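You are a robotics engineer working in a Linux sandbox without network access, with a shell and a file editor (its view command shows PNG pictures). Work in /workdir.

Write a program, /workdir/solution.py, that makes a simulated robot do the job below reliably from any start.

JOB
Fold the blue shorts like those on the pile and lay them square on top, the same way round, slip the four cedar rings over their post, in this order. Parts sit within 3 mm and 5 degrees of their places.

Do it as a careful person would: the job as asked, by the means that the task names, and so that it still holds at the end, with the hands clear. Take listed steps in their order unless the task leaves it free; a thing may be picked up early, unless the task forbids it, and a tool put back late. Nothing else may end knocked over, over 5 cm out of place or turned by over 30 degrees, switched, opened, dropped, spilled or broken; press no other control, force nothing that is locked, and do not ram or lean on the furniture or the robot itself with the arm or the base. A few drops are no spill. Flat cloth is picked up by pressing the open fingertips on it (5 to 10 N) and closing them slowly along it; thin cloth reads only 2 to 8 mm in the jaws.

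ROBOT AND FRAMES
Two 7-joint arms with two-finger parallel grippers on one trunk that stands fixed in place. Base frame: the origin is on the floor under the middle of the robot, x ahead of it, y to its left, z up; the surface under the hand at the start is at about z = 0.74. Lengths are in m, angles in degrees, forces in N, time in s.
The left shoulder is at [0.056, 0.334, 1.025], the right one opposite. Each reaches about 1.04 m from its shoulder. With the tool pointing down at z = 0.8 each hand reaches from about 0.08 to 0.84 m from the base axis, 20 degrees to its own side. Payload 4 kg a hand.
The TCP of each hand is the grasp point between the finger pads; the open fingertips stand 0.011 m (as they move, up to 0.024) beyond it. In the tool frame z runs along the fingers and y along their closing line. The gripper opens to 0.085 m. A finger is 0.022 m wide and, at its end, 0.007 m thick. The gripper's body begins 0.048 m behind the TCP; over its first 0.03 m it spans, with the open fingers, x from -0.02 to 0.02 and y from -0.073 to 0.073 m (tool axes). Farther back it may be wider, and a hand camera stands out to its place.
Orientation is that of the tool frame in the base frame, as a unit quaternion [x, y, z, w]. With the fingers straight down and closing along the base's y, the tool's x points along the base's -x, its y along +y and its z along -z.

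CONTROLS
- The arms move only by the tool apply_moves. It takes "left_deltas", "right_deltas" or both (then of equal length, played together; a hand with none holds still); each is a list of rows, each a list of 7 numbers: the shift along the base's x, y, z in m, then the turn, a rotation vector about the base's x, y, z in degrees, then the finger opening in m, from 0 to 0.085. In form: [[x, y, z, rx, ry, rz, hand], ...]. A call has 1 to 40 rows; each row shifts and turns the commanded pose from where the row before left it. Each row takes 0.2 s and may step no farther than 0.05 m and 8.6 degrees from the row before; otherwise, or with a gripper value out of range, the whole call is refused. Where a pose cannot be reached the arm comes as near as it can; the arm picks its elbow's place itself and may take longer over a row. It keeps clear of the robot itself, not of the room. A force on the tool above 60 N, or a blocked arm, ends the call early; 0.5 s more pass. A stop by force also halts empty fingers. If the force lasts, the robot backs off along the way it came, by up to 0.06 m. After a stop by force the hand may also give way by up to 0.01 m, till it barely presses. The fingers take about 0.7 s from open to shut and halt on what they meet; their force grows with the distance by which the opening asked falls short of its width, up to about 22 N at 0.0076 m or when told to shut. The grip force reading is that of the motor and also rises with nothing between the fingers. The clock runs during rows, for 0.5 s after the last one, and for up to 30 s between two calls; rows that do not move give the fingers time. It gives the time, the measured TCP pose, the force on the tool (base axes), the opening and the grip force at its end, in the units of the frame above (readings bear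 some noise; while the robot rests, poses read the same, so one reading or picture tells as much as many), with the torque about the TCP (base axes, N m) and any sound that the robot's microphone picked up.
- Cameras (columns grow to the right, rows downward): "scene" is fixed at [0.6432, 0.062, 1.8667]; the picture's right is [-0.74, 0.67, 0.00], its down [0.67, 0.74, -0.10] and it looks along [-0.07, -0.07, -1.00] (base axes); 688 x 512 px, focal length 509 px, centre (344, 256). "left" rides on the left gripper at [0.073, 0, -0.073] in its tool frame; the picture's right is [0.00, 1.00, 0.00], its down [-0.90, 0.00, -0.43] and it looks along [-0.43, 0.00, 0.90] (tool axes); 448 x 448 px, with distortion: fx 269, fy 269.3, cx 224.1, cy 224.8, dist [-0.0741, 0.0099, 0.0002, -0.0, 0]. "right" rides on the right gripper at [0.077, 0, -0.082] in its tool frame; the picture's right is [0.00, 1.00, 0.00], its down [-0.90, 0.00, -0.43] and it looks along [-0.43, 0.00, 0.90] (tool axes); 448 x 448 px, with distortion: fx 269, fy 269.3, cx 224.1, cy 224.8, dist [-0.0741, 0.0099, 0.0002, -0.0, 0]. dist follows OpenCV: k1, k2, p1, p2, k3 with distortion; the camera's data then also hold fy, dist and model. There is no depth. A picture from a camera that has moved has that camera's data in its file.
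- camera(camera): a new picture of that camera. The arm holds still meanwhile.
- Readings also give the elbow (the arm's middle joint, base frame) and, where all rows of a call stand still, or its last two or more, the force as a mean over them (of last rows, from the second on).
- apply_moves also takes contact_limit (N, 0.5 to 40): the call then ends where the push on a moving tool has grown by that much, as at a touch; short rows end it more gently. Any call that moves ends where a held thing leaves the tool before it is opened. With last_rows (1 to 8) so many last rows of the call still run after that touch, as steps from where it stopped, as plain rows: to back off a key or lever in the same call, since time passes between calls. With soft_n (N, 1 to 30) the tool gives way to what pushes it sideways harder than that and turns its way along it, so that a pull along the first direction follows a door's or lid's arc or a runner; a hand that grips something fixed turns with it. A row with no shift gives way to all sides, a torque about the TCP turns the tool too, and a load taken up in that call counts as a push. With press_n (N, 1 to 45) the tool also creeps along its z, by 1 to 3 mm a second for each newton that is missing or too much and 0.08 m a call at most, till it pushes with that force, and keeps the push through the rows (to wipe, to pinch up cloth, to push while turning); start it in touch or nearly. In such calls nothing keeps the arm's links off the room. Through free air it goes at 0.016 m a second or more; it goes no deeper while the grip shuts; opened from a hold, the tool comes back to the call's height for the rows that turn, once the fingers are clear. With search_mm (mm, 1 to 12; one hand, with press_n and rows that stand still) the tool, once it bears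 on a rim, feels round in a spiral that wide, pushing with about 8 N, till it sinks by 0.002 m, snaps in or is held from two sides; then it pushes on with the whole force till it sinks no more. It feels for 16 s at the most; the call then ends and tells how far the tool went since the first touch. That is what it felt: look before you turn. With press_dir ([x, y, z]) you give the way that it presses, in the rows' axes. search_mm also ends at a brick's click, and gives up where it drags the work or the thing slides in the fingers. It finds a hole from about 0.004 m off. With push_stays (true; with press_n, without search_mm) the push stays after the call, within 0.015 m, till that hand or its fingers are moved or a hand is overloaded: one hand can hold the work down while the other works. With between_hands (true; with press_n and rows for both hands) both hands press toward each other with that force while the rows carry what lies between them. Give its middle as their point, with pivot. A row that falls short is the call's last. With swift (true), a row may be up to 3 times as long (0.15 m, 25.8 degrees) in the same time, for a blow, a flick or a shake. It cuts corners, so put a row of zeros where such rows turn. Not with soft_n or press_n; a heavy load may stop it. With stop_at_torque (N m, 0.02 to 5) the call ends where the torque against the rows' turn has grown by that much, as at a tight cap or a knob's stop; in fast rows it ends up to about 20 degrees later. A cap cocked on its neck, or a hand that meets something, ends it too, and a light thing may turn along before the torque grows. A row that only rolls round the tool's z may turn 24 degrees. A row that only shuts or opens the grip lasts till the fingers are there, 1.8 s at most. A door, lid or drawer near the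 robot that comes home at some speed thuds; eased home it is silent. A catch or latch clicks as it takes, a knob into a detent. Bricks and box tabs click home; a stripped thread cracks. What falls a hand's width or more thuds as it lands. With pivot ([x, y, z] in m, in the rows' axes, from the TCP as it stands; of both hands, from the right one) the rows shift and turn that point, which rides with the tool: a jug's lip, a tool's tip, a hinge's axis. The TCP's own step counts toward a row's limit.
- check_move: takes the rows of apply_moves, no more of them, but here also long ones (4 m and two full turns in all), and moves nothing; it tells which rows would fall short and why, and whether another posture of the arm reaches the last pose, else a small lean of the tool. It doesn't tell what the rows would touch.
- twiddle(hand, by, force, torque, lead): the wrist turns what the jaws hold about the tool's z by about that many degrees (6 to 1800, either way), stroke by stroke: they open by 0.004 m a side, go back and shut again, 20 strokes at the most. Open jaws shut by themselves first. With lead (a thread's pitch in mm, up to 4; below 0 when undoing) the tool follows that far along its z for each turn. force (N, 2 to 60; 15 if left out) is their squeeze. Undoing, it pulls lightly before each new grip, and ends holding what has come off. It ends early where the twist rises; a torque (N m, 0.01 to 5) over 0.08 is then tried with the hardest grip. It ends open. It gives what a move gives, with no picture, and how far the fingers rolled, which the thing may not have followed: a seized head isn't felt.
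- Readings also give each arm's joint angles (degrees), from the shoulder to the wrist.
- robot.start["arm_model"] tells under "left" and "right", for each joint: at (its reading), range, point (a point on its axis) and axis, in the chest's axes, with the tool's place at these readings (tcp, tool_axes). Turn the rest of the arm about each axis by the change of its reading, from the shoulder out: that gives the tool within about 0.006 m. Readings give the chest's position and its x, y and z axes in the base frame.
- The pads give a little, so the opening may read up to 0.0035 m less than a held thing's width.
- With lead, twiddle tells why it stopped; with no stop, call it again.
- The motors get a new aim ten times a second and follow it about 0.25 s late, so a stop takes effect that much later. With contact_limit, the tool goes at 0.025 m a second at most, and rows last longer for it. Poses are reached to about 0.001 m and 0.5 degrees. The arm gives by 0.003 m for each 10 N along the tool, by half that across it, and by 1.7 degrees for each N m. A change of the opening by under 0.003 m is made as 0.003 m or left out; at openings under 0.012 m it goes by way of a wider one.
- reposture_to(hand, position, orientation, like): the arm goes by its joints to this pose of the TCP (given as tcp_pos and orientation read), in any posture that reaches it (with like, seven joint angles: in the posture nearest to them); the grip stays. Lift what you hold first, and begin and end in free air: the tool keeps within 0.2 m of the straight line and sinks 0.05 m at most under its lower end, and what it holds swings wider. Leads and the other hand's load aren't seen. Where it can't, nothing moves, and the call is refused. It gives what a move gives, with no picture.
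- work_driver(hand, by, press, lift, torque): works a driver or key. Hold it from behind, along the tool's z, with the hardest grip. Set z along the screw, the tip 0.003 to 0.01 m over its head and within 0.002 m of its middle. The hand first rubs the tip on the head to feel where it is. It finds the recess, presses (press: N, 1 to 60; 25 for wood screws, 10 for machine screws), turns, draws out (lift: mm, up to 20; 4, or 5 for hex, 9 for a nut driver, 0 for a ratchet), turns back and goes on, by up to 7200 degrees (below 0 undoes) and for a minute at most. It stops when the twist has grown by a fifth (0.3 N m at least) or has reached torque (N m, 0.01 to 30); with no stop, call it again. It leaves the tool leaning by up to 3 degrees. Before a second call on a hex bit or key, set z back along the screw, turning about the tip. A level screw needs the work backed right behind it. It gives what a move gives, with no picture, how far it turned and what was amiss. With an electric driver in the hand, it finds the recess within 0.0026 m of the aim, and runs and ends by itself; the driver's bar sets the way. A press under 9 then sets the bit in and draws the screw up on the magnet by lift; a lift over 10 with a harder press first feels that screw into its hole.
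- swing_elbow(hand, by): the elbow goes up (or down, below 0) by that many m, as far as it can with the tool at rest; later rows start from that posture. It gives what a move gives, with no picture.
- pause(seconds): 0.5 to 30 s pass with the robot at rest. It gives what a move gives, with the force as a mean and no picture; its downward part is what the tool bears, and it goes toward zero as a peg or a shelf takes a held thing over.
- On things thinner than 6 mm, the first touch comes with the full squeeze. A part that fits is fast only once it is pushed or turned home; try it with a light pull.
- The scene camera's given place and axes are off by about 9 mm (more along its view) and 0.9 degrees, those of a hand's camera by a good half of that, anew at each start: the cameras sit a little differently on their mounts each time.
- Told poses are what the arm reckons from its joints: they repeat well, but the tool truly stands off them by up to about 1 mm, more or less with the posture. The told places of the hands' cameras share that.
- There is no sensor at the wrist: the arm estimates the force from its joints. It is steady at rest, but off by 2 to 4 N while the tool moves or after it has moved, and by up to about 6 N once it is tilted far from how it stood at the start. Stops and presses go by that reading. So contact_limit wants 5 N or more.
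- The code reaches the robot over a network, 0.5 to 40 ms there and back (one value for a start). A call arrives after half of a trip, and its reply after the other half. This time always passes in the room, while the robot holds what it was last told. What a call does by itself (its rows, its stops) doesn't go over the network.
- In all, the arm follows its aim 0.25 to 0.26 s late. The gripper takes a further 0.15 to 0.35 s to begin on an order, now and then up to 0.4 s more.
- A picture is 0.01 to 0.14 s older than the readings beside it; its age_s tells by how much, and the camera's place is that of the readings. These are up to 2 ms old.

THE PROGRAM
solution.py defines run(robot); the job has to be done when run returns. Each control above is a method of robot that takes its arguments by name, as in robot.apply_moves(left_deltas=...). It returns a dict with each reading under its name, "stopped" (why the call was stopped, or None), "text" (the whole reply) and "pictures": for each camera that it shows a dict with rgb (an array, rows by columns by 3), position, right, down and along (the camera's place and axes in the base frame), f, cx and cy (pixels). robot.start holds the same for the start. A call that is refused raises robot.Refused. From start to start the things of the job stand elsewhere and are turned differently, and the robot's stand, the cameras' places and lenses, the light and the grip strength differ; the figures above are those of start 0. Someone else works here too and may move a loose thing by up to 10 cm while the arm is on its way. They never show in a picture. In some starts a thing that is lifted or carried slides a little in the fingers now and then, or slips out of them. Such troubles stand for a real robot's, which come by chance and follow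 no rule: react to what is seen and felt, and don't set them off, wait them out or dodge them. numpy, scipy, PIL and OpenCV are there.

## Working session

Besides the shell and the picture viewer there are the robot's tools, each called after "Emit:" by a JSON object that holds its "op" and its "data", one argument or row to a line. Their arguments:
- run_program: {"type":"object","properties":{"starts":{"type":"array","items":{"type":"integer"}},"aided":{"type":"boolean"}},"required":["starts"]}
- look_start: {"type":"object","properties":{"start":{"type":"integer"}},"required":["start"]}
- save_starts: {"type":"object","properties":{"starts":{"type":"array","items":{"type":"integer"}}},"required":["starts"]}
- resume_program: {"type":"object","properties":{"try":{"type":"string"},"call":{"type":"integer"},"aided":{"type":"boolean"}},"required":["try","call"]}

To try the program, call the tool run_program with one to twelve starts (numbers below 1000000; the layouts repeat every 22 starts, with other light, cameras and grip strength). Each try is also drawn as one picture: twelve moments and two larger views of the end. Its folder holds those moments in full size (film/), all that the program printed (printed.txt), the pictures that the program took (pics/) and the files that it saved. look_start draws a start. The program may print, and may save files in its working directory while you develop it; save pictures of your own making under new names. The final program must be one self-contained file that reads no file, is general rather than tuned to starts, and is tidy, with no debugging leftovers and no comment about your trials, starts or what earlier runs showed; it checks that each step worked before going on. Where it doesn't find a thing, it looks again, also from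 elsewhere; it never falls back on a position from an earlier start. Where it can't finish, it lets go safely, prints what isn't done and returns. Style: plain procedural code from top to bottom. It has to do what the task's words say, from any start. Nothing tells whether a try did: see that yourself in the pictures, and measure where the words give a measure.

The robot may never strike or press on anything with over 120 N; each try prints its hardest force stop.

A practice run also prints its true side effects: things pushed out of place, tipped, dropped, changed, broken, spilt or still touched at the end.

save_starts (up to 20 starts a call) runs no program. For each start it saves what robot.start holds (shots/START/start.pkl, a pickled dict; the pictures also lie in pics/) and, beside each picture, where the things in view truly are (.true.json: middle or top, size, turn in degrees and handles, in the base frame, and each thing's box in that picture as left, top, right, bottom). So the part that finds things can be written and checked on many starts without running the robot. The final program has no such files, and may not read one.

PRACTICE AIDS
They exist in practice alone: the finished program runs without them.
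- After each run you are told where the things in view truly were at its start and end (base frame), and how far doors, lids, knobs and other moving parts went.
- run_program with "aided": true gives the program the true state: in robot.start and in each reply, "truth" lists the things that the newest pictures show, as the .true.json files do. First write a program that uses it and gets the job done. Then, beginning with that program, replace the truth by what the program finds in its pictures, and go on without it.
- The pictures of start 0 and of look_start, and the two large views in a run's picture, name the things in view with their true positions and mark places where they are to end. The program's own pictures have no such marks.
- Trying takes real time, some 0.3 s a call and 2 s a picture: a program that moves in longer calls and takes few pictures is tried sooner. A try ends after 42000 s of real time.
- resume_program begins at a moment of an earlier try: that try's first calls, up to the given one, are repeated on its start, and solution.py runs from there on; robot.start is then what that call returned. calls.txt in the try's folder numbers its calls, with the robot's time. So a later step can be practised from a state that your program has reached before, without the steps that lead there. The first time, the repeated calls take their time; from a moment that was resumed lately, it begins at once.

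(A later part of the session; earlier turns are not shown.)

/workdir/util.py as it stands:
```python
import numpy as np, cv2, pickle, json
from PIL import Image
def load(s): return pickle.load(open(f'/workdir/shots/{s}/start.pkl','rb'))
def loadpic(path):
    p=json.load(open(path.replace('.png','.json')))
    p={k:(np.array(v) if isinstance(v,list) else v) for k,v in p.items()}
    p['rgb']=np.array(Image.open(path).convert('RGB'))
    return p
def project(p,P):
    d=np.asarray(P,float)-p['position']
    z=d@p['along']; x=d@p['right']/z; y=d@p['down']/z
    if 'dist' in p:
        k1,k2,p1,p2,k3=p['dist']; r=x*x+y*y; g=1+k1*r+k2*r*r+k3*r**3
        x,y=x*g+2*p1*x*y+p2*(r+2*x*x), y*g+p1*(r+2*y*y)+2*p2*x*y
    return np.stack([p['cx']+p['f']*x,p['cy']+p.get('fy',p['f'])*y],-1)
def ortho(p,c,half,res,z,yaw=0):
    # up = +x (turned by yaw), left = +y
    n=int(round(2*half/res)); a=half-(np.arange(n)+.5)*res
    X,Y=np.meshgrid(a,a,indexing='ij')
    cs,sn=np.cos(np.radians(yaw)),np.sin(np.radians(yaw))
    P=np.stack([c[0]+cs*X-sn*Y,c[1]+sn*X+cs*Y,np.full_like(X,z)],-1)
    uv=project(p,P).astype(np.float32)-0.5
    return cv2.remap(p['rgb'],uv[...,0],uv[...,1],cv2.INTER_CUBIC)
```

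View /workdir/v/a.png

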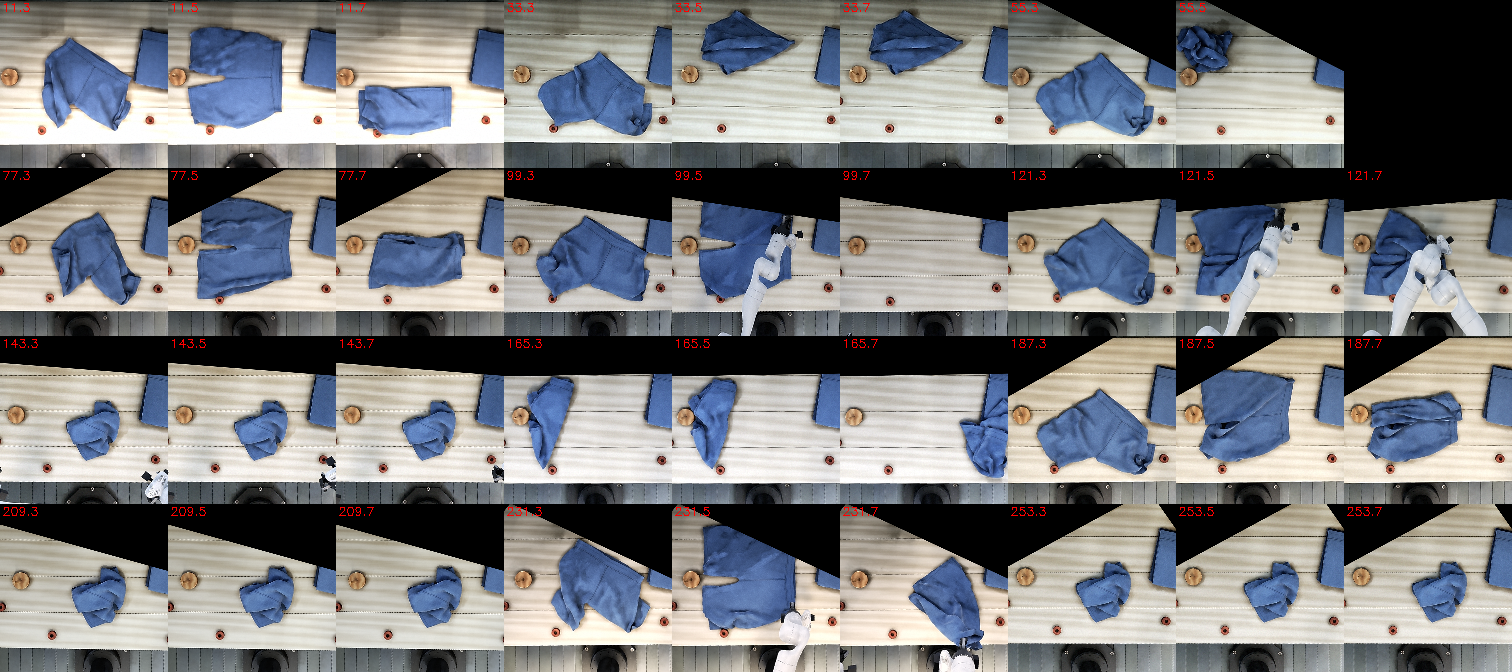

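```bash
cd /workdir && ls runs/018_start6/*carry* runs/018_start6/*end* | xargs -n1 basename | tr '\n' ' '; ls runs/018_start6/film | tr '\n' ' '; python - <<'E'
import pickle,glob,numpy as np,cv2
from util import project
t=[]
def crop(f,c,h):
    p=pickle.load(open(f,'rb'))['pic']; ax=np.array([p['right'],p['down'],p['along']]); r=ax@(np.array(c)-p['position']); u=p['cx']+p['f']*r[0]/r[2]; v=p['cy']+p['f']*r[1]/r[2]
    return cv2.resize(cv2.getRectSubPix(np.asarray(p['rgb']),(h,h),(u,v)),(330,330),interpolation=cv2.INTER_CUBIC)[...,::-1]
fs=sorted(glob.glob('runs/018_start6/*carry*'))
t=[crop(fs[0],(.55,.25,.76),200),crop(fs[1],(.95,-.3,.9),260)]
for k in (38,40): t.append(cv2.resize(np.asarray(pickle.load(open(f'runs/018_start6/s{k:03d}.pkl','rb'))['pic']['rgb']),(330,330))[...,::-1])
cv2.imwrite('v/a.png',np.hstack(t))
E
grep -o "real=[0-9]*\|^> [a-z_]*\|^VIEW [0-9]*" runs/018_start6/log.txt | awk '/^VIEW|^>/{printf "%s(%s) ", $2, r} /real/{r=substr($0,6)}' | cut -c1-600
```

```text
s032_carry.pkl s036_carry.pkl s037_carry.pkl s041_end.pkl 00_0s.png 01_30s.png 02_61s.png 03_91s.png 04_116s.png 05_146s.png 06_199s.png 07_255s.png 08_317s.png 09_355s.png 10_436s.png 11_525s.png calibrate() calibrate(86) 1(148) 2(148) make_room(148) shift(238) shift(274) shift(336) shift(392) shift(441) 3(491) open_out(491) lay(763) 4(1228) spread(1228) lay(1765) 5(2074) halve(2074) lay(2300) 6(2499) fold_across(2499) 7(2941) 8(2941) stack(2941) 9(3542) return_post(3542) shift(3582) thread_rings(3652) thread(3661) thread(3736) thread(3793) thread(3920) thread(4000) 
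```

View /workdir/v/a.png

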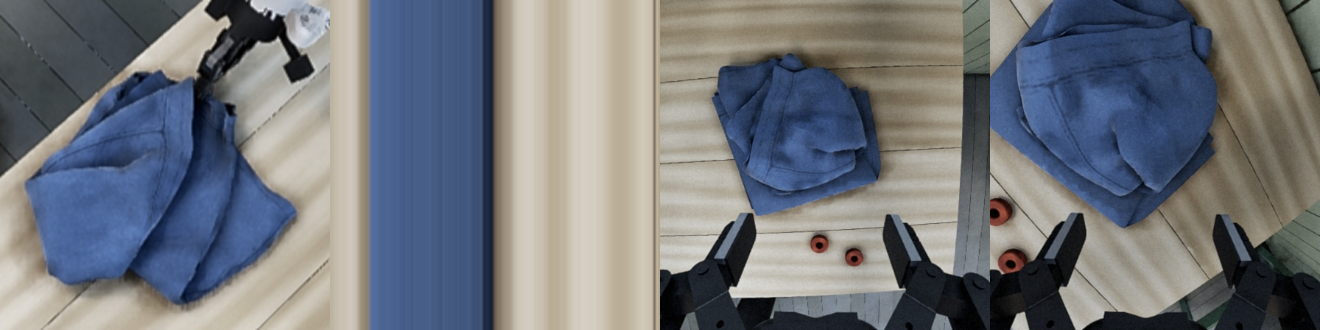

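```bash
cd /workdir && ls && wc -l src/*.py cloth.py jit.py world.py && cat all.sh
```

```text
all.sh
cloth.py
fake.py
jit.py
lay.py
log.txt
mk.sh
mont.py
mos.py
pics
piles.pkl
plans.py
runs
shots
show.py
solution.py
src
start0
t1.py
t2.py
t3.py
t4.py
t5.py
tab.py
util.py
v
views.py
world.py
    45 src/a1.py
    56 src/base0.py
    68 src/base1.py
    22 src/base2.py
   164 src/c.py
    69 src/d.py
    13 src/e1.py
    23 src/e2.py
    15 src/e3.py
    20 src/e4.py
    27 src/e5.py
    31 src/e6.py
    33 src/e7.py
    43 src/e8.py
   131 src/e9.py
   313 src/f.py
   122 src/l.py
   255 src/m.py
   162 src/p.py
   210 src/r.py
   118 src/s.py
     7 src/v1.py
    20 src/z.py
   129 cloth.py
    71 jit.py
   102 world.py
  2269 total
#!/bin/bash
cd /workdir; ./mk.sh src/m.py src/p.py src/c.py src/s.py src/r.py src/l.py src/f.py src/z.py "$@"
```

View /workdir/v/a.png

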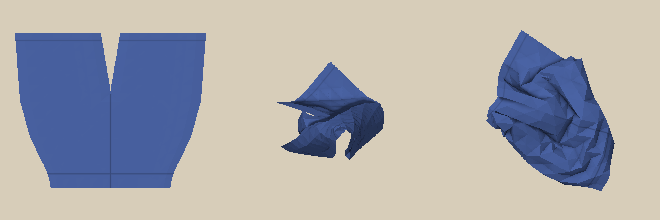

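```bash
cd /workdir && cat src/m.py src/p.py
```

```text
"""Fold the shorts like those on the pile, lay them on top, then slip the cedar rings over their post."""
import cv2
import numpy as np
from scipy.ndimage import gaussian_filter1d
from scipy.optimize import least_squares, minimize
from scipy.spatial.transform import Rotation

UP = np.array([0.0, 0.0, 1.0])
HANDS = ("left", "right")
SIDE = {"left": 1, "right": -1}
UPPER_ARM, FOREARM, WRIST = 0.4208, 0.3143, 0.3095
OPEN, HOVER = 0.085, 0.16
TABLE, TABLE_LENGTH, TABLE_DEPTH = 0.74, 1.6, 0.72
RING_RADIUS, RING_THICKNESS, POST_RADIUS, POST_HEIGHT = 0.021, 0.015, 0.042, 0.085
WAIST, LENGTH, FOLDED_LENGTH, FOLDED_WIDTH, PILE_HEIGHT = 0.356, 0.46, 0.26, 0.29, 0.032
# Outlines as (ahead, to the right): the shorts folded once, from the waist, and twice, from the cross fold.
HALVED = np.array([(0, 0), (0.28, 0), (0.46, 0.03), (0.46, 0.285), (0.26, 0.27), (0.04, 0.186), (0, 0.182)])
FOLDED = np.array([(0, 0), (0.26, 0), (0.258, 0.184), (0.221, 0.186), (0.19, 0.204), (0.191, 0.278),
                   (0.178, 0.28), (0.178, 0.294), (0.04, 0.282), (0, 0.272)])
CELL, STEPS = 0.002, 30
now = {}


# ---------------------------------------------------------------- geometry

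def unit(v):
    return v / np.maximum(np.linalg.norm(v, axis=-1, keepdims=True), 1e-9)


def way(degrees):
    angle = np.radians(degrees)
    return np.stack([np.cos(angle), np.sin(angle), 0 * angle], -1)


def heading(v):
    return np.degrees(np.arctan2(v[..., 1], v[..., 0]))


def wrap(degrees):
    return (degrees + 180) % 360 - 180


def at(p, z=0.0):
    return p * [1, 1, 0] + z * UP


def leftward(v):
    return np.cross(UP, v)


def dot(a, b):
    return (a * b).sum(-1)


def span(a, b):
    return np.linalg.norm(at(a - b), axis=-1)


def over(value, limit):
    return np.maximum(value - limit, 0)


def frame(z, x):
    z = unit(z)
    x = unit(x - z * (x @ z))
    return Rotation.from_matrix(np.stack([x, np.cross(z, x), z], 1))


def turn(axis, degrees):
    return Rotation.from_rotvec(unit(np.asarray(axis, float)) * np.radians(degrees))


def depth_in(points, origin, ahead, lengthwise, leftwise):
    """How deep points lie in a level rectangle, given by its ranges ahead of and to the left of an origin."""
    a, b = dot(points - origin, ahead), dot(points - origin, leftward(ahead))
    return over(np.min([a - lengthwise[0], lengthwise[1] - a, b - leftwise[0], leftwise[1] - b], 0), 0)


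# ---------------------------------------------------------------- arms

def shoulder(hand):
    return now["shoulder"][hand]


def other(hand):
    return "right" if hand == "left" else "left"


def nearest(*points):
    return min(HANDS, key=lambda hand: max(span(p, shoulder(hand)) for p in points))


def position(hand):
    return np.array(now["reading"][hand + "_tcp_pos"])


def orientation(hand):
    return Rotation.from_quat(now["reading"][hand + "_orientation"])


def gap(hand):
    return now["reading"][hand + "_finger_gap"]


def elbow_for(wrist):
    """The raised elbow for a wrist, both measured from the shoulder."""
    reach = np.clip(np.linalg.norm(wrist, axis=-1, keepdims=True), 0.2, UPPER_ARM + FOREARM - 0.001)
    along = unit(wrist)
    base = (UPPER_ARM ** 2 - FOREARM ** 2 + reach ** 2) / (2 * reach)
    return base * along + np.sqrt(UPPER_ARM ** 2 - base ** 2) * unit(UP - along * along[..., 2:])


def slack(hand, p, rotation):
    """How far (m) a pose of the tool is inside the arm's limits."""
    z = rotation.apply(UP)
    wrist = p - WRIST * z - shoulder(hand)
    reach = np.linalg.norm(wrist)
    bend = np.degrees(np.arccos(np.clip(unit(wrist - elbow_for(wrist)) @ z, -1, 1)))
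    return min(UPPER_ARM + FOREARM - 0.012 - reach, reach - 0.27, (110 - bend) / 300)


def posture(hand, p, rotation):
    """Joint angles for a pose, with the elbow up."""
    wrist = p - WRIST * rotation.apply(UP) - shoulder(hand)
    upper, fore = unit(elbow_for(wrist)), unit(wrist - elbow_for(wrist))
    bend = np.degrees(np.arccos(upper @ fore))
    upper_frame = frame(upper, fore)
    hand_frame = (upper_frame * turn([0, 1, 0], bend)).inv() * rotation * turn(UP, 180)
    angles = []
    for joint in (upper_frame, hand_frame):
        a, b, c = joint.as_euler("ZYZ", degrees=True)
        angles.append((wrap(a + 180), -b, wrap(c + 180)) if abs(c if joint is upper_frame else a) > 90 else (a, b, c))
    (a, b, c), (d, e, f) = angles
    return [float(q) for q in (-SIDE[hand] * a, b, SIDE[hand] * c, bend, SIDE[hand] * d, e, SIDE[hand] * f)]


def lean_needed(hand, p, rotation, axis, most=110):
    """The least turn of the tool about an axis with which the arm reaches p."""
    options = []
    for lean in sorted(range(-50, most + 1, 2), key=abs):
        options.append((slack(hand, p, turn(axis, lean) * rotation), lean))
        if options[-1][0] > 0:
            break
    return max(options)[1]


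def reaching(hand, p, rotation):
    """The rotation, tipped away from the shoulder or toward it as far as the reach needs."""
    axis = np.cross(rotation.apply(UP), p - shoulder(hand))
    return turn(axis, lean_needed(hand, p, rotation, axis)) * rotation


def upright(yaw):
    """Fingers straight down, with the camera on the side of this heading."""
    return frame(-UP, way(yaw))


def level(hand, p, closing, least=0):
    """Fingers that close level along a direction, the camera outward, leaning as far as the reach needs."""
    toward = leftward(closing) * (1 if leftward(closing) @ (p - shoulder(hand)) >= 0 else -1)
    axis, rotation = -leftward(toward), upright(heading(toward))
    return turn(axis, max(least, lean_needed(hand, p, rotation, axis, 64))) * rotation


def lean_of(rotation):
    return np.degrees(np.arccos(np.clip(-rotation.apply(UP)[2], -1, 1)))


def yaw_of(rotation):
    return heading((turn(np.cross(rotation.apply(UP), -UP), lean_of(rotation)) * rotation).apply([1, 0, 0]))


def outward(hand, p):
    return heading(p - shoulder(hand))


def tip_length(opening):
    """How far the fingertips stand beyond the TCP."""
    return 0.024 - 0.93 * (0.057 - np.sqrt(0.057 ** 2 - (opening / 2 - 0.005) ** 2))


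def tip_offset(rotation, opening):
    """From the TCP to the lowest point of the fingertips, midway between them."""
    x, _, z = rotation.as_matrix().T
    return z * tip_length(opening) - x * 0.010 * np.clip(4 * x[2], -1, 1)


def hangs_below(rotation, opening):
    """How far the lowest of fingertips, knuckles and camera lies under the TCP."""
    parts = [(0.011, opening / 2 + 0.007, tip_length(opening)), (0.02, 0.063 + 0.12 * opening, -0.048)]
    corners = [(sx * x, sy * y, z) for x, y, z in parts for sx in (1, -1) for sy in (1, -1)]
    return -rotation.apply(corners + [(0.11, 0.03, -0.065), (0.11, -0.03, -0.065)])[:, 2].min()


def move(ways, step=0.048, **options):
    """Play waypoints (position, rotation, opening, least rows) for one or both hands. None keeps a value."""
    last = {h: (position(h), orientation(h), now["opening"][h]) for h in ways}
    rows = {h: [] for h in ways}
    for points in zip(*ways.values()):
        count, steps = 1, {}
        for h, point in zip(ways, points):
            point = (*point, None, None, None)
            goal = [old if new is None else new for old, new in zip(last[h], point)]
            shift, roll = goal[0] - last[h][0], (goal[1] * last[h][1].inv()).as_rotvec(degrees=True)
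            count = max(count, np.linalg.norm(shift) / step, np.linalg.norm(roll) / 8.4, point[3] or 1)
            steps[h], last[h] = (shift, roll, last[h][2], goal[2]), goal
        count = int(np.ceil(count))
        for h, (shift, roll, first, final) in steps.items():
            for opening in np.linspace(first, final, count + 1)[1:]:
                rows[h].append([float(v) for v in (*shift / count, *roll / count, opening)])
    for first in range(0, len(rows[h]), 40):
        part = {h: rows[h][first:first + 40] for h in ways}
        now["reading"] = now["robot"].apply_moves(**{h + "_deltas": part[h] for h in ways}, **options)
        now["opening"].update({h: part[h][-1][6] for h in ways})
        if now["reading"]["stopped"]:
            return False
    return all(np.linalg.norm(position(h) - last[h][0]) < 0.025 for h in ways)


def go(hand, p=None, rotation=None, opening=None, rows=None, **options):
    return move({hand: [(p, rotation, opening, rows)]}, **options)


def rise(hand):
    """Take an empty hand straight up to where it can travel, and open it."""
    p = at(position(hand), max(position(hand)[2], TABLE + HOVER))
    if p[2] > position(hand)[2] + 0.025 or now["opening"][hand] < OPEN:
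        go(hand, p, reaching(hand, p, orientation(hand)), OPEN)


def travel(hand, p, rotation):
    """Bring an empty hand through free air to a pose, in the usual posture."""
    robot = now["robot"]
    rise(hand)
    try:
        now["reading"] = robot.reposture_to(hand=hand, position=[float(v) for v in p],
                                            orientation=[float(v) for v in rotation.as_quat()],
                                            like=posture(hand, p, rotation))
    except robot.Refused:
        go(hand, p, rotation)
    return np.linalg.norm(position(hand) - p) < 0.01


def rest(hand):
    p = shoulder(hand) + 0.40 * way(35 * SIDE[hand])
    if np.linalg.norm(position(hand) - p) > 0.01:
        travel(hand, p, upright(35 * SIDE[hand]))


def begin(robot):
    start = robot.start
    now.update(robot=robot, reading=start, opening={}, shoulder={}, mount={c: np.zeros(6) for c in start["pictures"]})
    for hand in HANDS:
        now["shoulder"][hand] = np.add(start["chest position"], start["arm_model"][hand]["point"][1])
        now["opening"][hand] = OPEN


# ---------------------------------------------------------------- pictures

def photo(hand):
    now["looked"] = hand
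    return dict(now["robot"].camera(camera=hand)["pictures"][hand], camera=hand, gap=gap(hand))


def glance(hand, target, height, roll=0, above=15):
    """A picture of a point from as nearly overhead as the arm can, with the point so far above the picture's middle."""
    toward = way(outward(hand, target))
    for slant in np.radians(np.arange(0, 66, 3)):
        eye = target + height * (UP - np.tan(slant) * toward)
        rotation = turn(target - eye, -roll) * frame(target - eye, toward) * turn([0, 1, 0], 25.6 - above)
        p = eye - rotation.apply([0.075, 0, -0.078])
        if slack(hand, p, rotation) > 0.005:
            break
    rise(hand)
    rest(other(hand))
    travel(hand, p, rotation)
    rest(other(hand))
    return photo(hand)


def mounted(picture, mount=None):
    """The camera's true place and axes (rows: right, down, along), given its mounting error."""
    mount = now["mount"][picture["camera"]] if mount is None else mount
    axes = np.array([picture["right"], picture["down"], picture["along"]])
    return picture["position"] + mount[:3] @ axes, Rotation.from_rotvec(mount[3:]).as_matrix() @ axes


def colours(picture, points, fingers=True):
    """The picture's colours at a grid of points in the room, and where it shows them."""
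    eye, axes = mounted(picture)
    ray = (points - eye) @ axes.T
    seen = ray[..., 2] > 0.55 * np.linalg.norm(ray, axis=-1)
    x, y = (np.where(seen, ray[..., k] / np.maximum(ray[..., 2], 1e-6), 0) for k in (0, 1))
    k1, k2, p1, p2, k3 = picture.get("dist", np.zeros(5))
    r = x * x + y * y
    gain = 1 + k1 * r + k2 * r ** 2 + k3 * r ** 3
    column = picture["cx"] + picture["f"] * (x * gain + 2 * p1 * x * y + p2 * (r + 2 * x * x))
    row = picture["cy"] + picture.get("fy", picture["f"]) * (y * gain + p1 * (r + 2 * y * y) + 2 * p2 * x * y)
    height, width = picture["rgb"].shape[:2]
    seen &= (column > 2) & (column < width - 2) & (row > 2) & (row < height - 2)
    if fingers and picture["camera"] in HANDS:
        between = abs(column - picture["cx"]) < 52
        seen &= row < (np.where(between, 355, 245) if picture["gap"] > 0.08 else 215)
    rgb = cv2.remap(np.asarray(picture["rgb"], np.float32), (column - 0.5).astype(np.float32),
                    (row - 0.5).astype(np.float32), cv2.INTER_CUBIC)
    return np.maximum(rgb, 0), seen


def grid(centre, half, cell):
    """A level square of points; rows run along x and columns along y."""
    steps = np.arange(-half, half, cell)
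    return centre + np.stack(np.broadcast_arrays(steps[:, None], steps[None, :], 0.0), -1)


def tint(rgb, weights):
    return rgb @ np.float32(weights) / (rgb.sum(-1) + 20)


def blue(rgb):
    return tint(cv2.GaussianBlur(rgb, (0, 0), 0.7), [-1, 0, 1]) > 0.075


def disk(radius, cell):
    size = 2 * int(round(radius / cell)) + 1
    return cv2.getStructuringElement(cv2.MORPH_ELLIPSE, (size, size))


def opened(mask, radius, cell):
    return cv2.morphologyEx(mask.astype(np.uint8), cv2.MORPH_OPEN, disk(radius, cell)) > 0


def closed(mask, radius, cell):
    return cv2.morphologyEx(mask.astype(np.uint8), cv2.MORPH_CLOSE, disk(radius, cell)) > 0


def blobs(mask, least):
    """The connected parts of a mask with at least so many cells, the largest first."""
    count, labels, stats, _ = cv2.connectedComponentsWithStats(mask.astype(np.uint8))
    return [labels == k for k in sorted(range(1, count), key=lambda k: -stats[k, 4]) if stats[k, 4] >= least]


# ---------------------------------------------------------------- seeing rings and post

def round_edge(picture, rough, radius, fingers=True):
    """Fit the outline of a level wooden disk, as thick as a ring, near a rough centre. None if it does not fit."""
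    eye, _ = mounted(picture)
    rays = way(np.arange(0, 360, 6))
    centre, grown = np.array(rough, float), 0.0
    for width in (0.009, 0.004):
        slant = at(centre - eye) / (eye[2] - centre[2]) * RING_THICKNESS / 2
        offsets = np.linspace(-width, width, 41)
        reach = radius + grown + abs(rays @ slant)
        rgb, seen = colours(picture, centre + (reach[:, None] + offsets)[..., None] * rays[:, None], fingers)
        warm = cv2.GaussianBlur(rgb @ np.float32([2, -1, -1]), (9, 1), 0)
        drop = warm[:, :-4] - warm[:, 4:]
        good = seen.all(1) & (drop.max(1) > 0.3 * np.median(drop.max(1)))
        if good.sum() < 36:
            return None
        found, design = offsets[2:-2][drop.argmax(1)][good], np.c_[rays[good, :2], np.ones(good.sum())]
        fit = least_squares(lambda v: design @ v - found, np.zeros(3), loss="cauchy", f_scale=0.0005)
        centre += at(fit.x)
        grown += fit.x[2]
    return centre if np.median(abs(fit.fun)) < 0.0012 and abs(grown) < 0.2 * radius else None


def wooden_things(picture, centre, half):
    """The loose rings and the posts that a picture shows on the table around a point."""
    points = grid(at(centre, TABLE + RING_THICKNESS / 2), half, CELL)
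    rgb, seen = colours(picture, points)
    seen &= off_table(points, -0.01) == 0
    if not seen.any():
        return {"ring": [], "post": []}
    rgb = cv2.GaussianBlur(rgb, (0, 0), 1)
    warm, red = tint(rgb, [1, 0, -1]), tint(rgb, [1, -2, 1])
    wood = seen & (warm > np.percentile(warm[seen], 70) + 0.07) & (warm > 0.08)
    posts = [round_edge(picture, points[blob].mean(0), POST_RADIUS)
             for blob in blobs(opened(closed(wood, 0.006, CELL), 0.03, CELL), 1)]
    rings = [round_edge(picture, points[blob].mean(0), RING_RADIUS)
             for blob in blobs(opened(closed(wood & (red > 0.08), 0.012, CELL), 0.012, CELL), 1)]
    posts = [p for p in posts if p is not None]
    return {"ring": [r for r in rings if r is not None and all(span(r, p) > 0.058 for p in posts)], "post": posts}


def groups(points, within):
    """Indices of the points that lie together, the largest group first."""
    found = []
    for k, p in enumerate(points):
        near = [g for g in found if span(p, np.mean([points[j] for j in g], 0)) < within]
        near[0].append(k) if near else found.append([k])
    return sorted(found, key=len, reverse=True)


def calibrate(hand, target):
    """Look at a ring in several ways, and find the mounting error with which all sightings fall on one spot."""
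    sightings = []
    for height, roll, above in ((0.42, -40, -10), (0.26, -75, 10), (0.26, 0, 30), (0.26, 0, -12), (0.26, 75, 10), (0.42, 40, 25)):
        picture = glance(hand, target, height, roll, above)
        eye, axes = mounted(picture)
        for found in wooden_things(picture, target, 0.3).values():
            sightings += [(picture, axes @ (p - eye)) for p in found]

    def spots(mount):
        rays = [(eye, ray @ axes) for picture, ray in sightings for eye, axes in [mounted(picture, mount)]]
        return np.array([eye + ray * (TABLE + RING_THICKNESS / 2 - eye[2]) / ray[2] for eye, ray in rays])

    def misses(mount):
        points = spots(mount)[:, :2]
        apart = [(points[g] - np.average(points[g], 0, weights[g] ** 2)) * weights[g, None] for g in same]
        return np.concatenate([np.concatenate(apart).ravel(), mount / [0.005, 0.005, 0.015, 0.008, 0.008, 0.008]])

    weights = np.array([1 / (0.0002 + 0.002 * ray @ ray) for _, ray in sightings])
    same = [g for g in groups(spots(now["mount"][hand]), 0.035) if len(g) > 1]
    if not same or len(same[0]) < 4:
        return False
    rough = least_squares(misses, np.zeros(6), loss="soft_l1", x_scale=0.005).x
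    now["mount"][hand] = least_squares(misses, rough, loss="cauchy", f_scale=2, x_scale=0.005).x
    return True
```

```bash
cd /workdir && cat src/c.py src/s.py src/l.py
```

```text
# ---------------------------------------------------------------- seeing the cloth

def sample(view, name, points):
    cells = np.atleast_2d((points[..., :2] - view["points"][0, 0, :2]) / CELL).astype(np.float32)
    return cv2.remap(view[name].astype(np.float32), cells[..., 1], cells[..., 0], cv2.INTER_LINEAR,
                     borderMode=cv2.BORDER_REPLICATE).reshape(points.shape[:-1])


def evenly(points, step):
    """Evenly spaced points round a closed line."""
    points = np.vstack([points, points[:1]])
    run = np.r_[0, np.cumsum(np.linalg.norm(np.diff(points, axis=0), axis=1))]
    return np.stack([np.interp(np.arange(0, run[-1], step), run, column) for column in points.T], 1)


def read_cloth(points, rgb, part):
    """What later steps want to know of a piece of cloth; its edge runs anticlockwise."""
    contour = max(cv2.findContours(part.astype(np.uint8), cv2.RETR_EXTERNAL, cv2.CHAIN_APPROX_NONE)[0], key=len)
    mask = cv2.fillPoly(np.zeros(part.shape, np.uint8), [contour], 1)
    edge = gaussian_filter1d(points[contour[:, 0, 1], contour[:, 0, 0]], 1, axis=0, mode="wrap")
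    edge = edge if np.cross(edge, np.roll(edge, -1, 0))[:, 2].sum() > 0 else edge[::-1]
    distance = cv2.distanceTransform(1 - mask, cv2.DIST_L2, 5) - cv2.distanceTransform(mask, cv2.DIST_L2, 5)
    return dict(points=points, rgb=rgb, mask=mask, edge=evenly(edge, CELL), middle=points[mask > 0].mean(0),
                area=mask.sum() * CELL ** 2, distance=cv2.GaussianBlur(distance, (0, 0), 1) * CELL,
                shade=np.log(cv2.GaussianBlur(rgb.sum(-1), (0, 0), 0.5) + 20))


def look(centre, height=0.55, thickness=0.005, pile=False):
    """The cloth near a point, pieced together from as many pictures as it needs. The pile is left out unless asked for."""
    points = grid(at(centre, TABLE + thickness), 0.6, CELL)
    rgb, known, cloth = np.zeros(points.shape, np.float32), np.zeros(points.shape[:2], bool), np.zeros(points.shape[:2], bool)
    target = centre
    for attempt in range(5):
        picture = glance(nearest(target), at(target, TABLE), height)
        colour, seen = colours(picture, points)
        fresh = seen & ~known
        found = blue(colour) & blue(colours(picture, at(points, TABLE + 0.002))[0]) & (off_table(points, -0.03) == 0)
        if not pile:
            eye, _ = mounted(picture)
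            behind = points + (eye - points) * (PILE_HEIGHT - thickness) / (eye[2] - TABLE - thickness)
            found &= (on_pile(points, 0.012) == 0) & (on_pile(behind, 0.012) == 0)
        rgb[fresh], cloth[fresh], known = colour[fresh], found[fresh], known | seen
        parts = blobs(opened(cloth, 0.004, CELL), 0.008 / CELL ** 2)
        if not parts:
            return None
        part = min(parts, key=lambda part: span(points[part], centre).min()) if pile else parts[0]
        unseen = blobs((cv2.dilate(part.astype(np.uint8), disk(0.006, CELL)) > 0) & ~known, 20)
        if not unseen:
            break
        target = points[unseen[0]].mean(0)
    return read_cloth(points, rgb, part)


def placed(shape, origin, ahead):
    return origin + shape[:, :1] * ahead - shape[:, 1:] * leftward(ahead)


def fit_shape(view, shape, headings):
    """Where an outline fits the cloth best: its origin, its direction, and how far the two edges lie apart at most."""
    rim = evenly(shape, 0.004)

    def misfit(pose):
        return np.hypot(sample(view, "distance", placed(rim, at(pose), way(pose[2]))), 0.003).sum()

    fits = []
    for angle in headings:
        pose = at(view["middle"] - placed(rim, 0, way(angle)).mean(0), angle)
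        simplex = pose + np.vstack([np.zeros(3), np.diag([0.015, 0.015, 8])])
        fits.append(minimize(misfit, pose, method="Nelder-Mead", options=dict(initial_simplex=simplex, xatol=0.02, fatol=1e-4)))
    pose = min(fits, key=lambda fit: fit.fun).x
    origin, ahead = at(pose, TABLE), way(pose[2])
    apart = span(view["edge"][::3, None], placed(rim, origin, ahead))
    return origin, ahead, max(apart.min(0).max(), apart.min(1).max())


def bends(edge, reach):
    """How sharply the edge turns at each point: above zero at corners, below in notches."""
    n = int(reach / CELL)
    before, after = edge - np.roll(edge, n, 0), np.roll(edge, -n, 0) - edge
    return np.degrees(np.arctan2(np.cross(before, after)[:, 2], dot(before, after)))


def inwards(edge):
    return unit(leftward(np.roll(edge, -12, 0) - np.roll(edge, 12, 0)))


def corners(view):
    """Points a little inside each corner of the cloth."""
    edge = view["edge"]
    sharp = gaussian_filter1d(bends(edge, 0.025), 2, mode="wrap")
    peaks = (sharp > 35) & (sharp >= np.max([np.roll(sharp, k) for k in range(-15, 16)], 0)) & (on_pile(edge, 0.03) == 0)
    return (edge + 0.024 * inwards(edge))[peaks]


def leave(view, start, direction):
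    """Where a line from a point on the cloth leaves it."""
    line = start + np.arange(0, 0.6, 0.001)[:, None] * direction
    return line[np.argmax(sample(view, "distance", line) > 0)]


def stitching(view, points, across):
    """How much each point looks like part of a thin dark line, with cloth equally bright on both sides."""
    middle = sample(view, "shade", points)
    a, b = (sample(view, "shade", points + side * 0.005 * across) for side in (1, -1))
    return np.clip((np.minimum(a, b) - middle - 0.25 * abs(a - b)) / 0.05, -0.3, 1)


def find_band(view):
    """The indices of the longest stretch of the edge that has the waistband's seam behind it."""
    edge, depths = view["edge"], np.arange(0.03, 0.062, 0.001)
    inward = inwards(edge)[:, None]
    gain = stitching(view, gaussian_filter1d(edge, 4, axis=0, mode="wrap")[:, None] + depths[:, None] * inward, inward)
    gain -= 0.35 + (abs(bends(edge, 0.025)) > 35)[:, None]
    rows = np.arange(len(depths))
    source = np.clip(rows + np.array([[0], [-1], [1]]), 0, len(depths) - 1)
    total, begun, best = np.zeros(len(depths)), np.zeros(len(depths), int), (15, 0, 0)
    for k in range(len(edge) + len(edge) // 3):
        options = total[source] - np.array([[0], [0.25], [0.25]])
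        begun = np.where(options.max(0) > 0, begun[source[options.argmax(0), rows]], k)
        total = np.maximum(options.max(0), 0) + gain[k % len(edge)]
        best = max(best, (total.max(), begun[total.argmax()], k))
    return np.arange(best[1], best[2])


def find_waist(view):
    """The waist's middle, the way of the middle seam from there, and the edge from the middle to each end. Or None."""
    edge, band = view["edge"], find_band(view)
    if len(band) == 0:
        return None
    near = np.arange(band[0] - 25, band[-1] + 25) % len(edge)
    inward = heading(gaussian_filter1d(inwards(edge), 8, axis=0, mode="wrap")[near])
    angles = np.arange(-24, 24.1, 1.5)
    scores = np.array([stitching(view, edge[near, None] + np.arange(0.05, 0.17, CELL)[:, None] * down, leftward(down)).mean(1)
                       for down in way(inward + angles[:, None])[:, :, None]])
    if scores.max() < 0.45:
        return None
    angle, k = np.unravel_index(scores.argmax(), scores.shape)
    down, halves = way(inward[k] + angles[angle]), []
    for sense in (1, -1):
        run = edge[(near[k] + sense * np.arange(int(0.6 * WAIST / CELL))) % len(edge)]
        along = unit(run[45] - run[0])
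        halves.append(run[:((run - run[0]) @ (along - 1.2 * sense * leftward(along)) + 1e-3).argmax() + 1][:int(0.52 * WAIST / CELL)])
    return edge[near[k]], down, halves


def find_legs(view, middle, down):
    """The inner corners of both hems, left and right of the middle seam, if the legs lie flat. Or None."""
    edge = view["edge"]
    along, across = (edge - middle) @ down, (edge - middle) @ leftward(down)
    crotch = np.argmin(along + 2 * abs(across) + (along < 0.2))
    if along[crotch] > LENGTH - 0.03 or abs(across[crotch]) > 0.07:
        return None
    found = []
    for side in (1, -1):
        run = (crotch + side * np.arange(130)) % len(edge)
        corner = run[np.argmax(along[run] - side * across[run])]
        hem = unit(edge[(corner + side * 50) % len(edge)] - edge[corner])
        if not LENGTH - 0.05 < along[corner] < LENGTH + 0.03 or hem @ leftward(down) * side < 0.8:
            return None
        found.append(edge[corner])
    apart = found[0] - found[1]
    return found if apart @ leftward(down) < 0.14 and abs(apart @ down) < 0.035 else None


# ---------------------------------------------------------------- the table and what is on it

def brightening(pictures, normal, offsets, along):
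    """How strongly the pictures turn to bright wood across a line, for each offset along its normal."""
    points = TABLE * UP + offsets[:, None, None] * normal + along[:, None] * leftward(normal)
    total = np.zeros(len(offsets))
    for picture in pictures:
        rgb, seen = colours(picture, points)
        wood = np.clip(25 * tint(rgb, [1, 0, -1]), -1, 1.5) + np.log(rgb.sum(-1) + 30)
        seen &= (rgb.max(-1) > 45) & ~blue(rgb)
        total[2:-2] += (np.clip(wood[4:] - wood[:-4], -0.6, 0.6) * (seen[4:] & seen[:-4])).sum(1)
    return gaussian_filter1d(total, 1)


def find_table(pictures):
    """The middle of the table's front edge and the direction into the table."""
    offsets, angles = np.arange(0.3, 0.65, 0.004), np.arange(-70, 70.1, 1.0)
    scores = np.array([brightening(pictures, way(a), offsets, np.arange(-0.7, 0.7, 0.02)) for a in angles])
    best = np.unravel_index(scores.argmax(), scores.shape)
    ahead, front = way(angles[best[0]]), offsets[best[1]]
    middles, depths = np.arange(-0.45, 0.45, 0.004), front + np.arange(0.02, TABLE_DEPTH, 0.02)
    right = brightening(pictures, leftward(ahead), middles - TABLE_LENGTH / 2, -depths)
    left = brightening(pictures, -leftward(ahead), -middles[::-1] - TABLE_LENGTH / 2, depths)[::-1]
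    return at(front * ahead + middles[(left + right).argmax()] * leftward(ahead), TABLE), ahead


def on_table(depth, along):
    """The point so far into the table and so far to the left of its middle."""
    front, ahead = now["table"]
    return front + np.multiply.outer(depth, ahead) + np.multiply.outer(along, leftward(ahead))


def off_table(points, margin):
    """How far points lie outside the table top, shrunk by a margin."""
    front, ahead = now["table"]
    depth, along = dot(points - front, ahead), dot(points - front, leftward(ahead))
    return over(abs(depth - TABLE_DEPTH / 2), TABLE_DEPTH / 2 - margin) + over(abs(along), TABLE_LENGTH / 2 - margin)


def on_pile(points, margin):
    return depth_in(points, *now["pile"], (-margin, FOLDED_LENGTH + margin), (-FOLDED_WIDTH - margin, margin))


def scan(depth=0.21, shift=0.0):
    """Pictures along the whole table."""
    pictures = []
    for along in (0.57, 0.19, -0.19, -0.57):
        target = on_table(depth, along + shift)
        hand = nearest(target)
        pictures.append(glance(hand, target, 0.52, np.clip(wrap(heading(now["table"][1]) - outward(hand, target)), -60, 60)))
    return pictures


def list_things(pictures):
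    """The loose rings and the post in the pictures, each at the place given by the nearest of them."""
    things = []
    found = [wooden_things(picture, on_table(TABLE_DEPTH / 2, 0), 0.85) for picture in pictures]
    for kind in ("post", "ring"):
        seen = sorted(((span(p, picture["position"]), k, p) for k, picture in enumerate(pictures) for p in found[k][kind]),
                      key=lambda s: s[:2])
        for group in groups([s[2] for s in seen], 0.036):
            place = seen[group[0]][2]
            if all(span(place, t["place"]) > 0.07 for t in things if t["kind"] == "post"):
                things.append({"kind": kind, "place": place})
    return things


def every(kind):
    return [thing for thing in now["things"] if thing["kind"] == kind]


def find_things(pictures):
    """Find the post and the rings that are not yet on it, looking again from elsewhere while some are missing."""
    for depth, shift in ((0.21, 0), (0.42, -0.1), (0.12, 0.15), (None, None)):
        now["things"] = list_things(pictures)
        if len(every("post")) == 1 and len(every("ring")) >= 4 - now["threaded"]:
            return True
        if depth:
            pictures += scan(depth, shift)
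    return False


def find_blue(pictures):
    """The middles of the blue things on the table, the largest first."""
    points = grid(on_table(TABLE_DEPTH / 2, 0) + 0.015 * UP, 0.9, 0.006)
    votes = np.zeros(points.shape[:2])
    for picture in pictures:
        rgb, seen = colours(picture, points)
        votes += seen * np.where(blue(rgb), 1, -1.1)
    return [points[part].mean(0) for part in blobs(opened((votes > 0) & (off_table(points, 0) == 0), 0.03, 0.006), 300)]


def survey():
    """Find the table, the rings, the post, the pile and the shorts, and calibrate both hands' cameras."""
    pictures = [dict(picture, camera=name, gap=OPEN) for name, picture in now["robot"].start["pictures"].items()]
    now.update(table=find_table(pictures), threaded=0)
    views = scan()
    now["table"] = find_table(pictures + views)
    if not find_things(views):
        return False
    for hand in HANDS[::-1]:
        rings = sorted(every("ring"), key=lambda ring: abs(span(ring["place"], shoulder(hand)) - 0.55))
        if not any(calibrate(hand, ring["place"]) for ring in rings):
            return False
    now["table"] = find_table(pictures + views)
    find_things(views)
    places = find_blue(views)[:2]
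    if len(places) < 2:
        places = find_blue(scan(0.4, 0.1))[:2]
    views = [view for view in (look(place, 0.45, PILE_HEIGHT - 0.004, pile=True) for place in places) if view]
    if len(views) < 2:
        return False
    fits = [fit_shape(view, FOLDED, range(0, 360, 45)) for view in views]
    k = np.argmin([fit[2] for fit in fits])
    now.update(pile=fits[k][:2], shorts=views[1 - k]["edge"])
    return fits[k][2] < 0.03


# ---------------------------------------------------------------- planning two-handed moves

def strain(hand, p, closing=None):
    """How far points on the table are beyond the easy reach of fingers that close along a direction."""
    d = at(p - shoulder(hand))
    along = 0 if closing is None else dot(d, closing)
    across = np.sqrt(over(dot(d, d), along ** 2))
    return over(np.sqrt(along ** 2 + over(across, 0.26) ** 2 + 0.008), 0.70) + over(0.34, np.linalg.norm(d, axis=-1))


def least_lean(hand, p, closing=None):
    """The fingers' direction at points where the tool closes level along a direction and leans as little as it can."""
    d = p - shoulder(hand)
    aside = 0 * d if closing is None else dot(d, closing)[..., None] * closing
    far = np.linalg.norm(d - aside, axis=-1, keepdims=True)
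    short = (dot(d, d)[..., None] + WRIST ** 2 - 0.72 ** 2) / (2 * WRIST * far)
    lean = np.clip(np.arcsin(np.clip(d[..., 2:] / far, -1, 1)) + np.arcsin(np.clip(short, -1, 1)), 0, 1.6)
    return np.sin(lean) * unit(at(d - aside)) - np.cos(lean) * UP


def crowding(places, fingers=None):
    """How much too close the arms come with the hands at these places and their fingers in these directions."""
    limbs = []
    for hand in HANDS:
        tcp = places[hand] - shoulder(hand)
        wrist = tcp - WRIST * (fingers[hand] if fingers else least_lean(hand, places[hand]))
        elbow = elbow_for(wrist)
        points = [tcp + part * (wrist - tcp) for part in (0.12, 0.4, 0.7, 1)] + [(wrist + elbow) / 2, elbow, elbow / 2]
        limbs.append((shoulder(hand) + np.stack(points, -2)).astype(np.float32))
    apart = np.linalg.norm(limbs[0][..., :, None, :] - limbs[1][..., None, :, :], axis=-1).min((-1, -2))
    return over(0.19, apart) + over(places["right"][..., 1], places["left"][..., 1])


def plan_lay(lead, width, length, breadth, then):
    """The best way to lay down cloth that hangs from both hands, with lead on the left as they go forward.

    Returns the cost, the point between the hands at the end, and the direction of travel. The cloth trails by length
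    and reaches out by breadth to each side; then(point) prices what is to be done with it next.
    """
    depth, along, angle = np.meshgrid(np.arange(0.03, 0.6, 0.02), np.arange(-0.46, 0.6, 0.02), np.arange(0, 360, 7.5))
    place, forward = on_table(depth.ravel(), along.ravel()), way(angle.ravel())
    sides = {lead: width / 2, other(lead): -width / 2}

    def point(back, side, height=0.0):
        return place - back * forward + side * leftward(forward) + height * UP

    cost = 0
    for hand, side in sides.items():
        start, end = point(length, side), point(0, side)
        far, depth = span(start, shoulder(hand)), dot(start - now["table"][0], now["table"][1])
        cost += 8 * (strain(hand, end) + off_table(end, -0.07) + over(depth, 0.61) + over(0.36, far))
        cost += 5 * over(far, 1.0) + 0.5 * over(span(point(length + 0.08, side), shoulder(hand)), 1.0)
        cost += 0.1 * over(span(end, shoulder(hand)), 0.7) + 0.5 * (off_table(end, 0.05) + on_pile(end, 0.06))
    for back in np.linspace(0, length, 4):
        for side, weight in ((-1, 0.3), (-0.65, 2), (0, 3), (0.65, 2), (1, 0.3)):
            p = point(back, side * (width / 2 + (breadth - width / 2) * min(0.3 + 1.3 * back / length, 1)))
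            cost += weight * off_table(p, 0.02) + 0.03 * off_table(p, 0.08) + (0.4 if side else 5) * on_pile(p, 0.06)
    for thing in now["things"]:
        cost += 3 * depth_in(thing["place"], place, forward, (-length - 0.1, 0.12), (-breadth - 0.07, breadth + 0.07))
    keep = np.argsort(cost)[:9000]
    place, forward, cost = place[keep], forward[keep], cost[keep]
    cost += then(point)
    for part in (0, 0.5, 1):
        cost += 1.5 * crowding({hand: point(part * length, side, part * length + 0.03) for hand, side in sides.items()})
    return cost.min(), place[cost.argmin()], forward[cost.argmin()]


def stack_cost(hand, fold, inward):
    """The cost for a hand of taking the folded shorts by their cross fold and laying them on the pile."""
    far = placed(np.array([(0.3, 0.132)]), *now["pile"])[0] - shoulder(hand)
    return (8 * strain(hand, fold, inward) + over(span(fold, shoulder(hand)), 0.66)
            + 5 * over(span(far, 0), 0.98) + 0.1 * abs(np.cross(unit(far), now["pile"][1])[2]))


def flip_cost(hand, waist, landing):
    along = unit(at(landing - waist))
    return sum(8 * strain(hand, p, along) + 0.5 * over(span(p, shoulder(hand)), 0.68) for p in (waist - 0.03 * along, landing))


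def plan_halving(lead):
    """Lay the shorts hanging from their middle line, waist in the lead hand, where one hand can fold and take them."""
    def then(point):
        waist, landing, fold = point(0.09, 0.23), point(0.09, -0.3), point(0.13, -0.03)
        flip = [flip_cost(hand, waist, landing) for hand in HANDS]
        take = [stack_cost(hand, fold, unit(waist - landing)) for hand in HANDS]
        rim = [point(back, side) for back, side in ((0, 0.24), (0.19, 0.24), (0.29, -0.24), (0, -0.24), (0, -0.3), (0.19, -0.3))]
        return np.minimum(*flip) + np.minimum(*take) + sum(3 * (off_table(p, 0.03) + on_pile(p, 0.05)) for p in rim)

    return plan_lay(lead, 0.40, 0.25, 0.24, then)


def halving_cost(lead, middle, hems):
    """The cost of taking the flat shorts by the waist's middle with the lead hand, and by the hems with the other."""
    down = unit(hems - middle)
    places = {lead: at(middle, TABLE + 0.03), other(lead): at(hems, TABLE + 0.03)}
    closings = {lead: down, other(lead): leftward(down)}
    cost = 4 * crowding(places, {hand: least_lean(hand, places[hand], closings[hand]) for hand in HANDS})
    return cost + sum(8 * strain(h, places[h], closings[h]) + 0.4 * over(span(places[h], shoulder(h)), 0.72) for h in HANDS)


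def plan_spreading(lead, line=None):
    """Lay the shorts hanging from their waist where they can be halved next. The hands' line now has this heading."""
    def then(point):
        cost = np.minimum(*(halving_cost(hand, point(-0.02, 0), point(0.42, 0)) + now["halving"][hand][0] for hand in HANDS))
        cost += 6 * (off_table(point(0, 0), 0.06) + off_table(point(0.45, 0), 0.09) + on_pile(point(0.45, 0), 0.1))
        return cost + (0 if line is None else 0.0006 * abs(wrap(heading(SIDE[lead] * (point(0, 1) - point(0, 0))) - line)))

    return plan_lay(lead, 0.30, 0.44, 0.29, then)


def plan_opening(lead, width):
    """Lay the shorts hanging from any two corners so that their far end can be taken and spread next."""
    cost, _, onward = now["spreading"][other(lead)]

    def then(point):
        reach = strain(lead, point(0.38, 0.06)) + strain(lead, point(0.22, 0.19))
        reach += strain(other(lead), point(0.38, -0.06)) + strain(other(lead), point(0.22, -0.19))
        return cost + 3 * reach + 0.001 * abs(wrap(heading(point(1, 0) - point(0, 0)) - heading(onward)))

    return plan_lay(lead, width, 0.42, max(0.23, width / 2 + 0.05), then)
```

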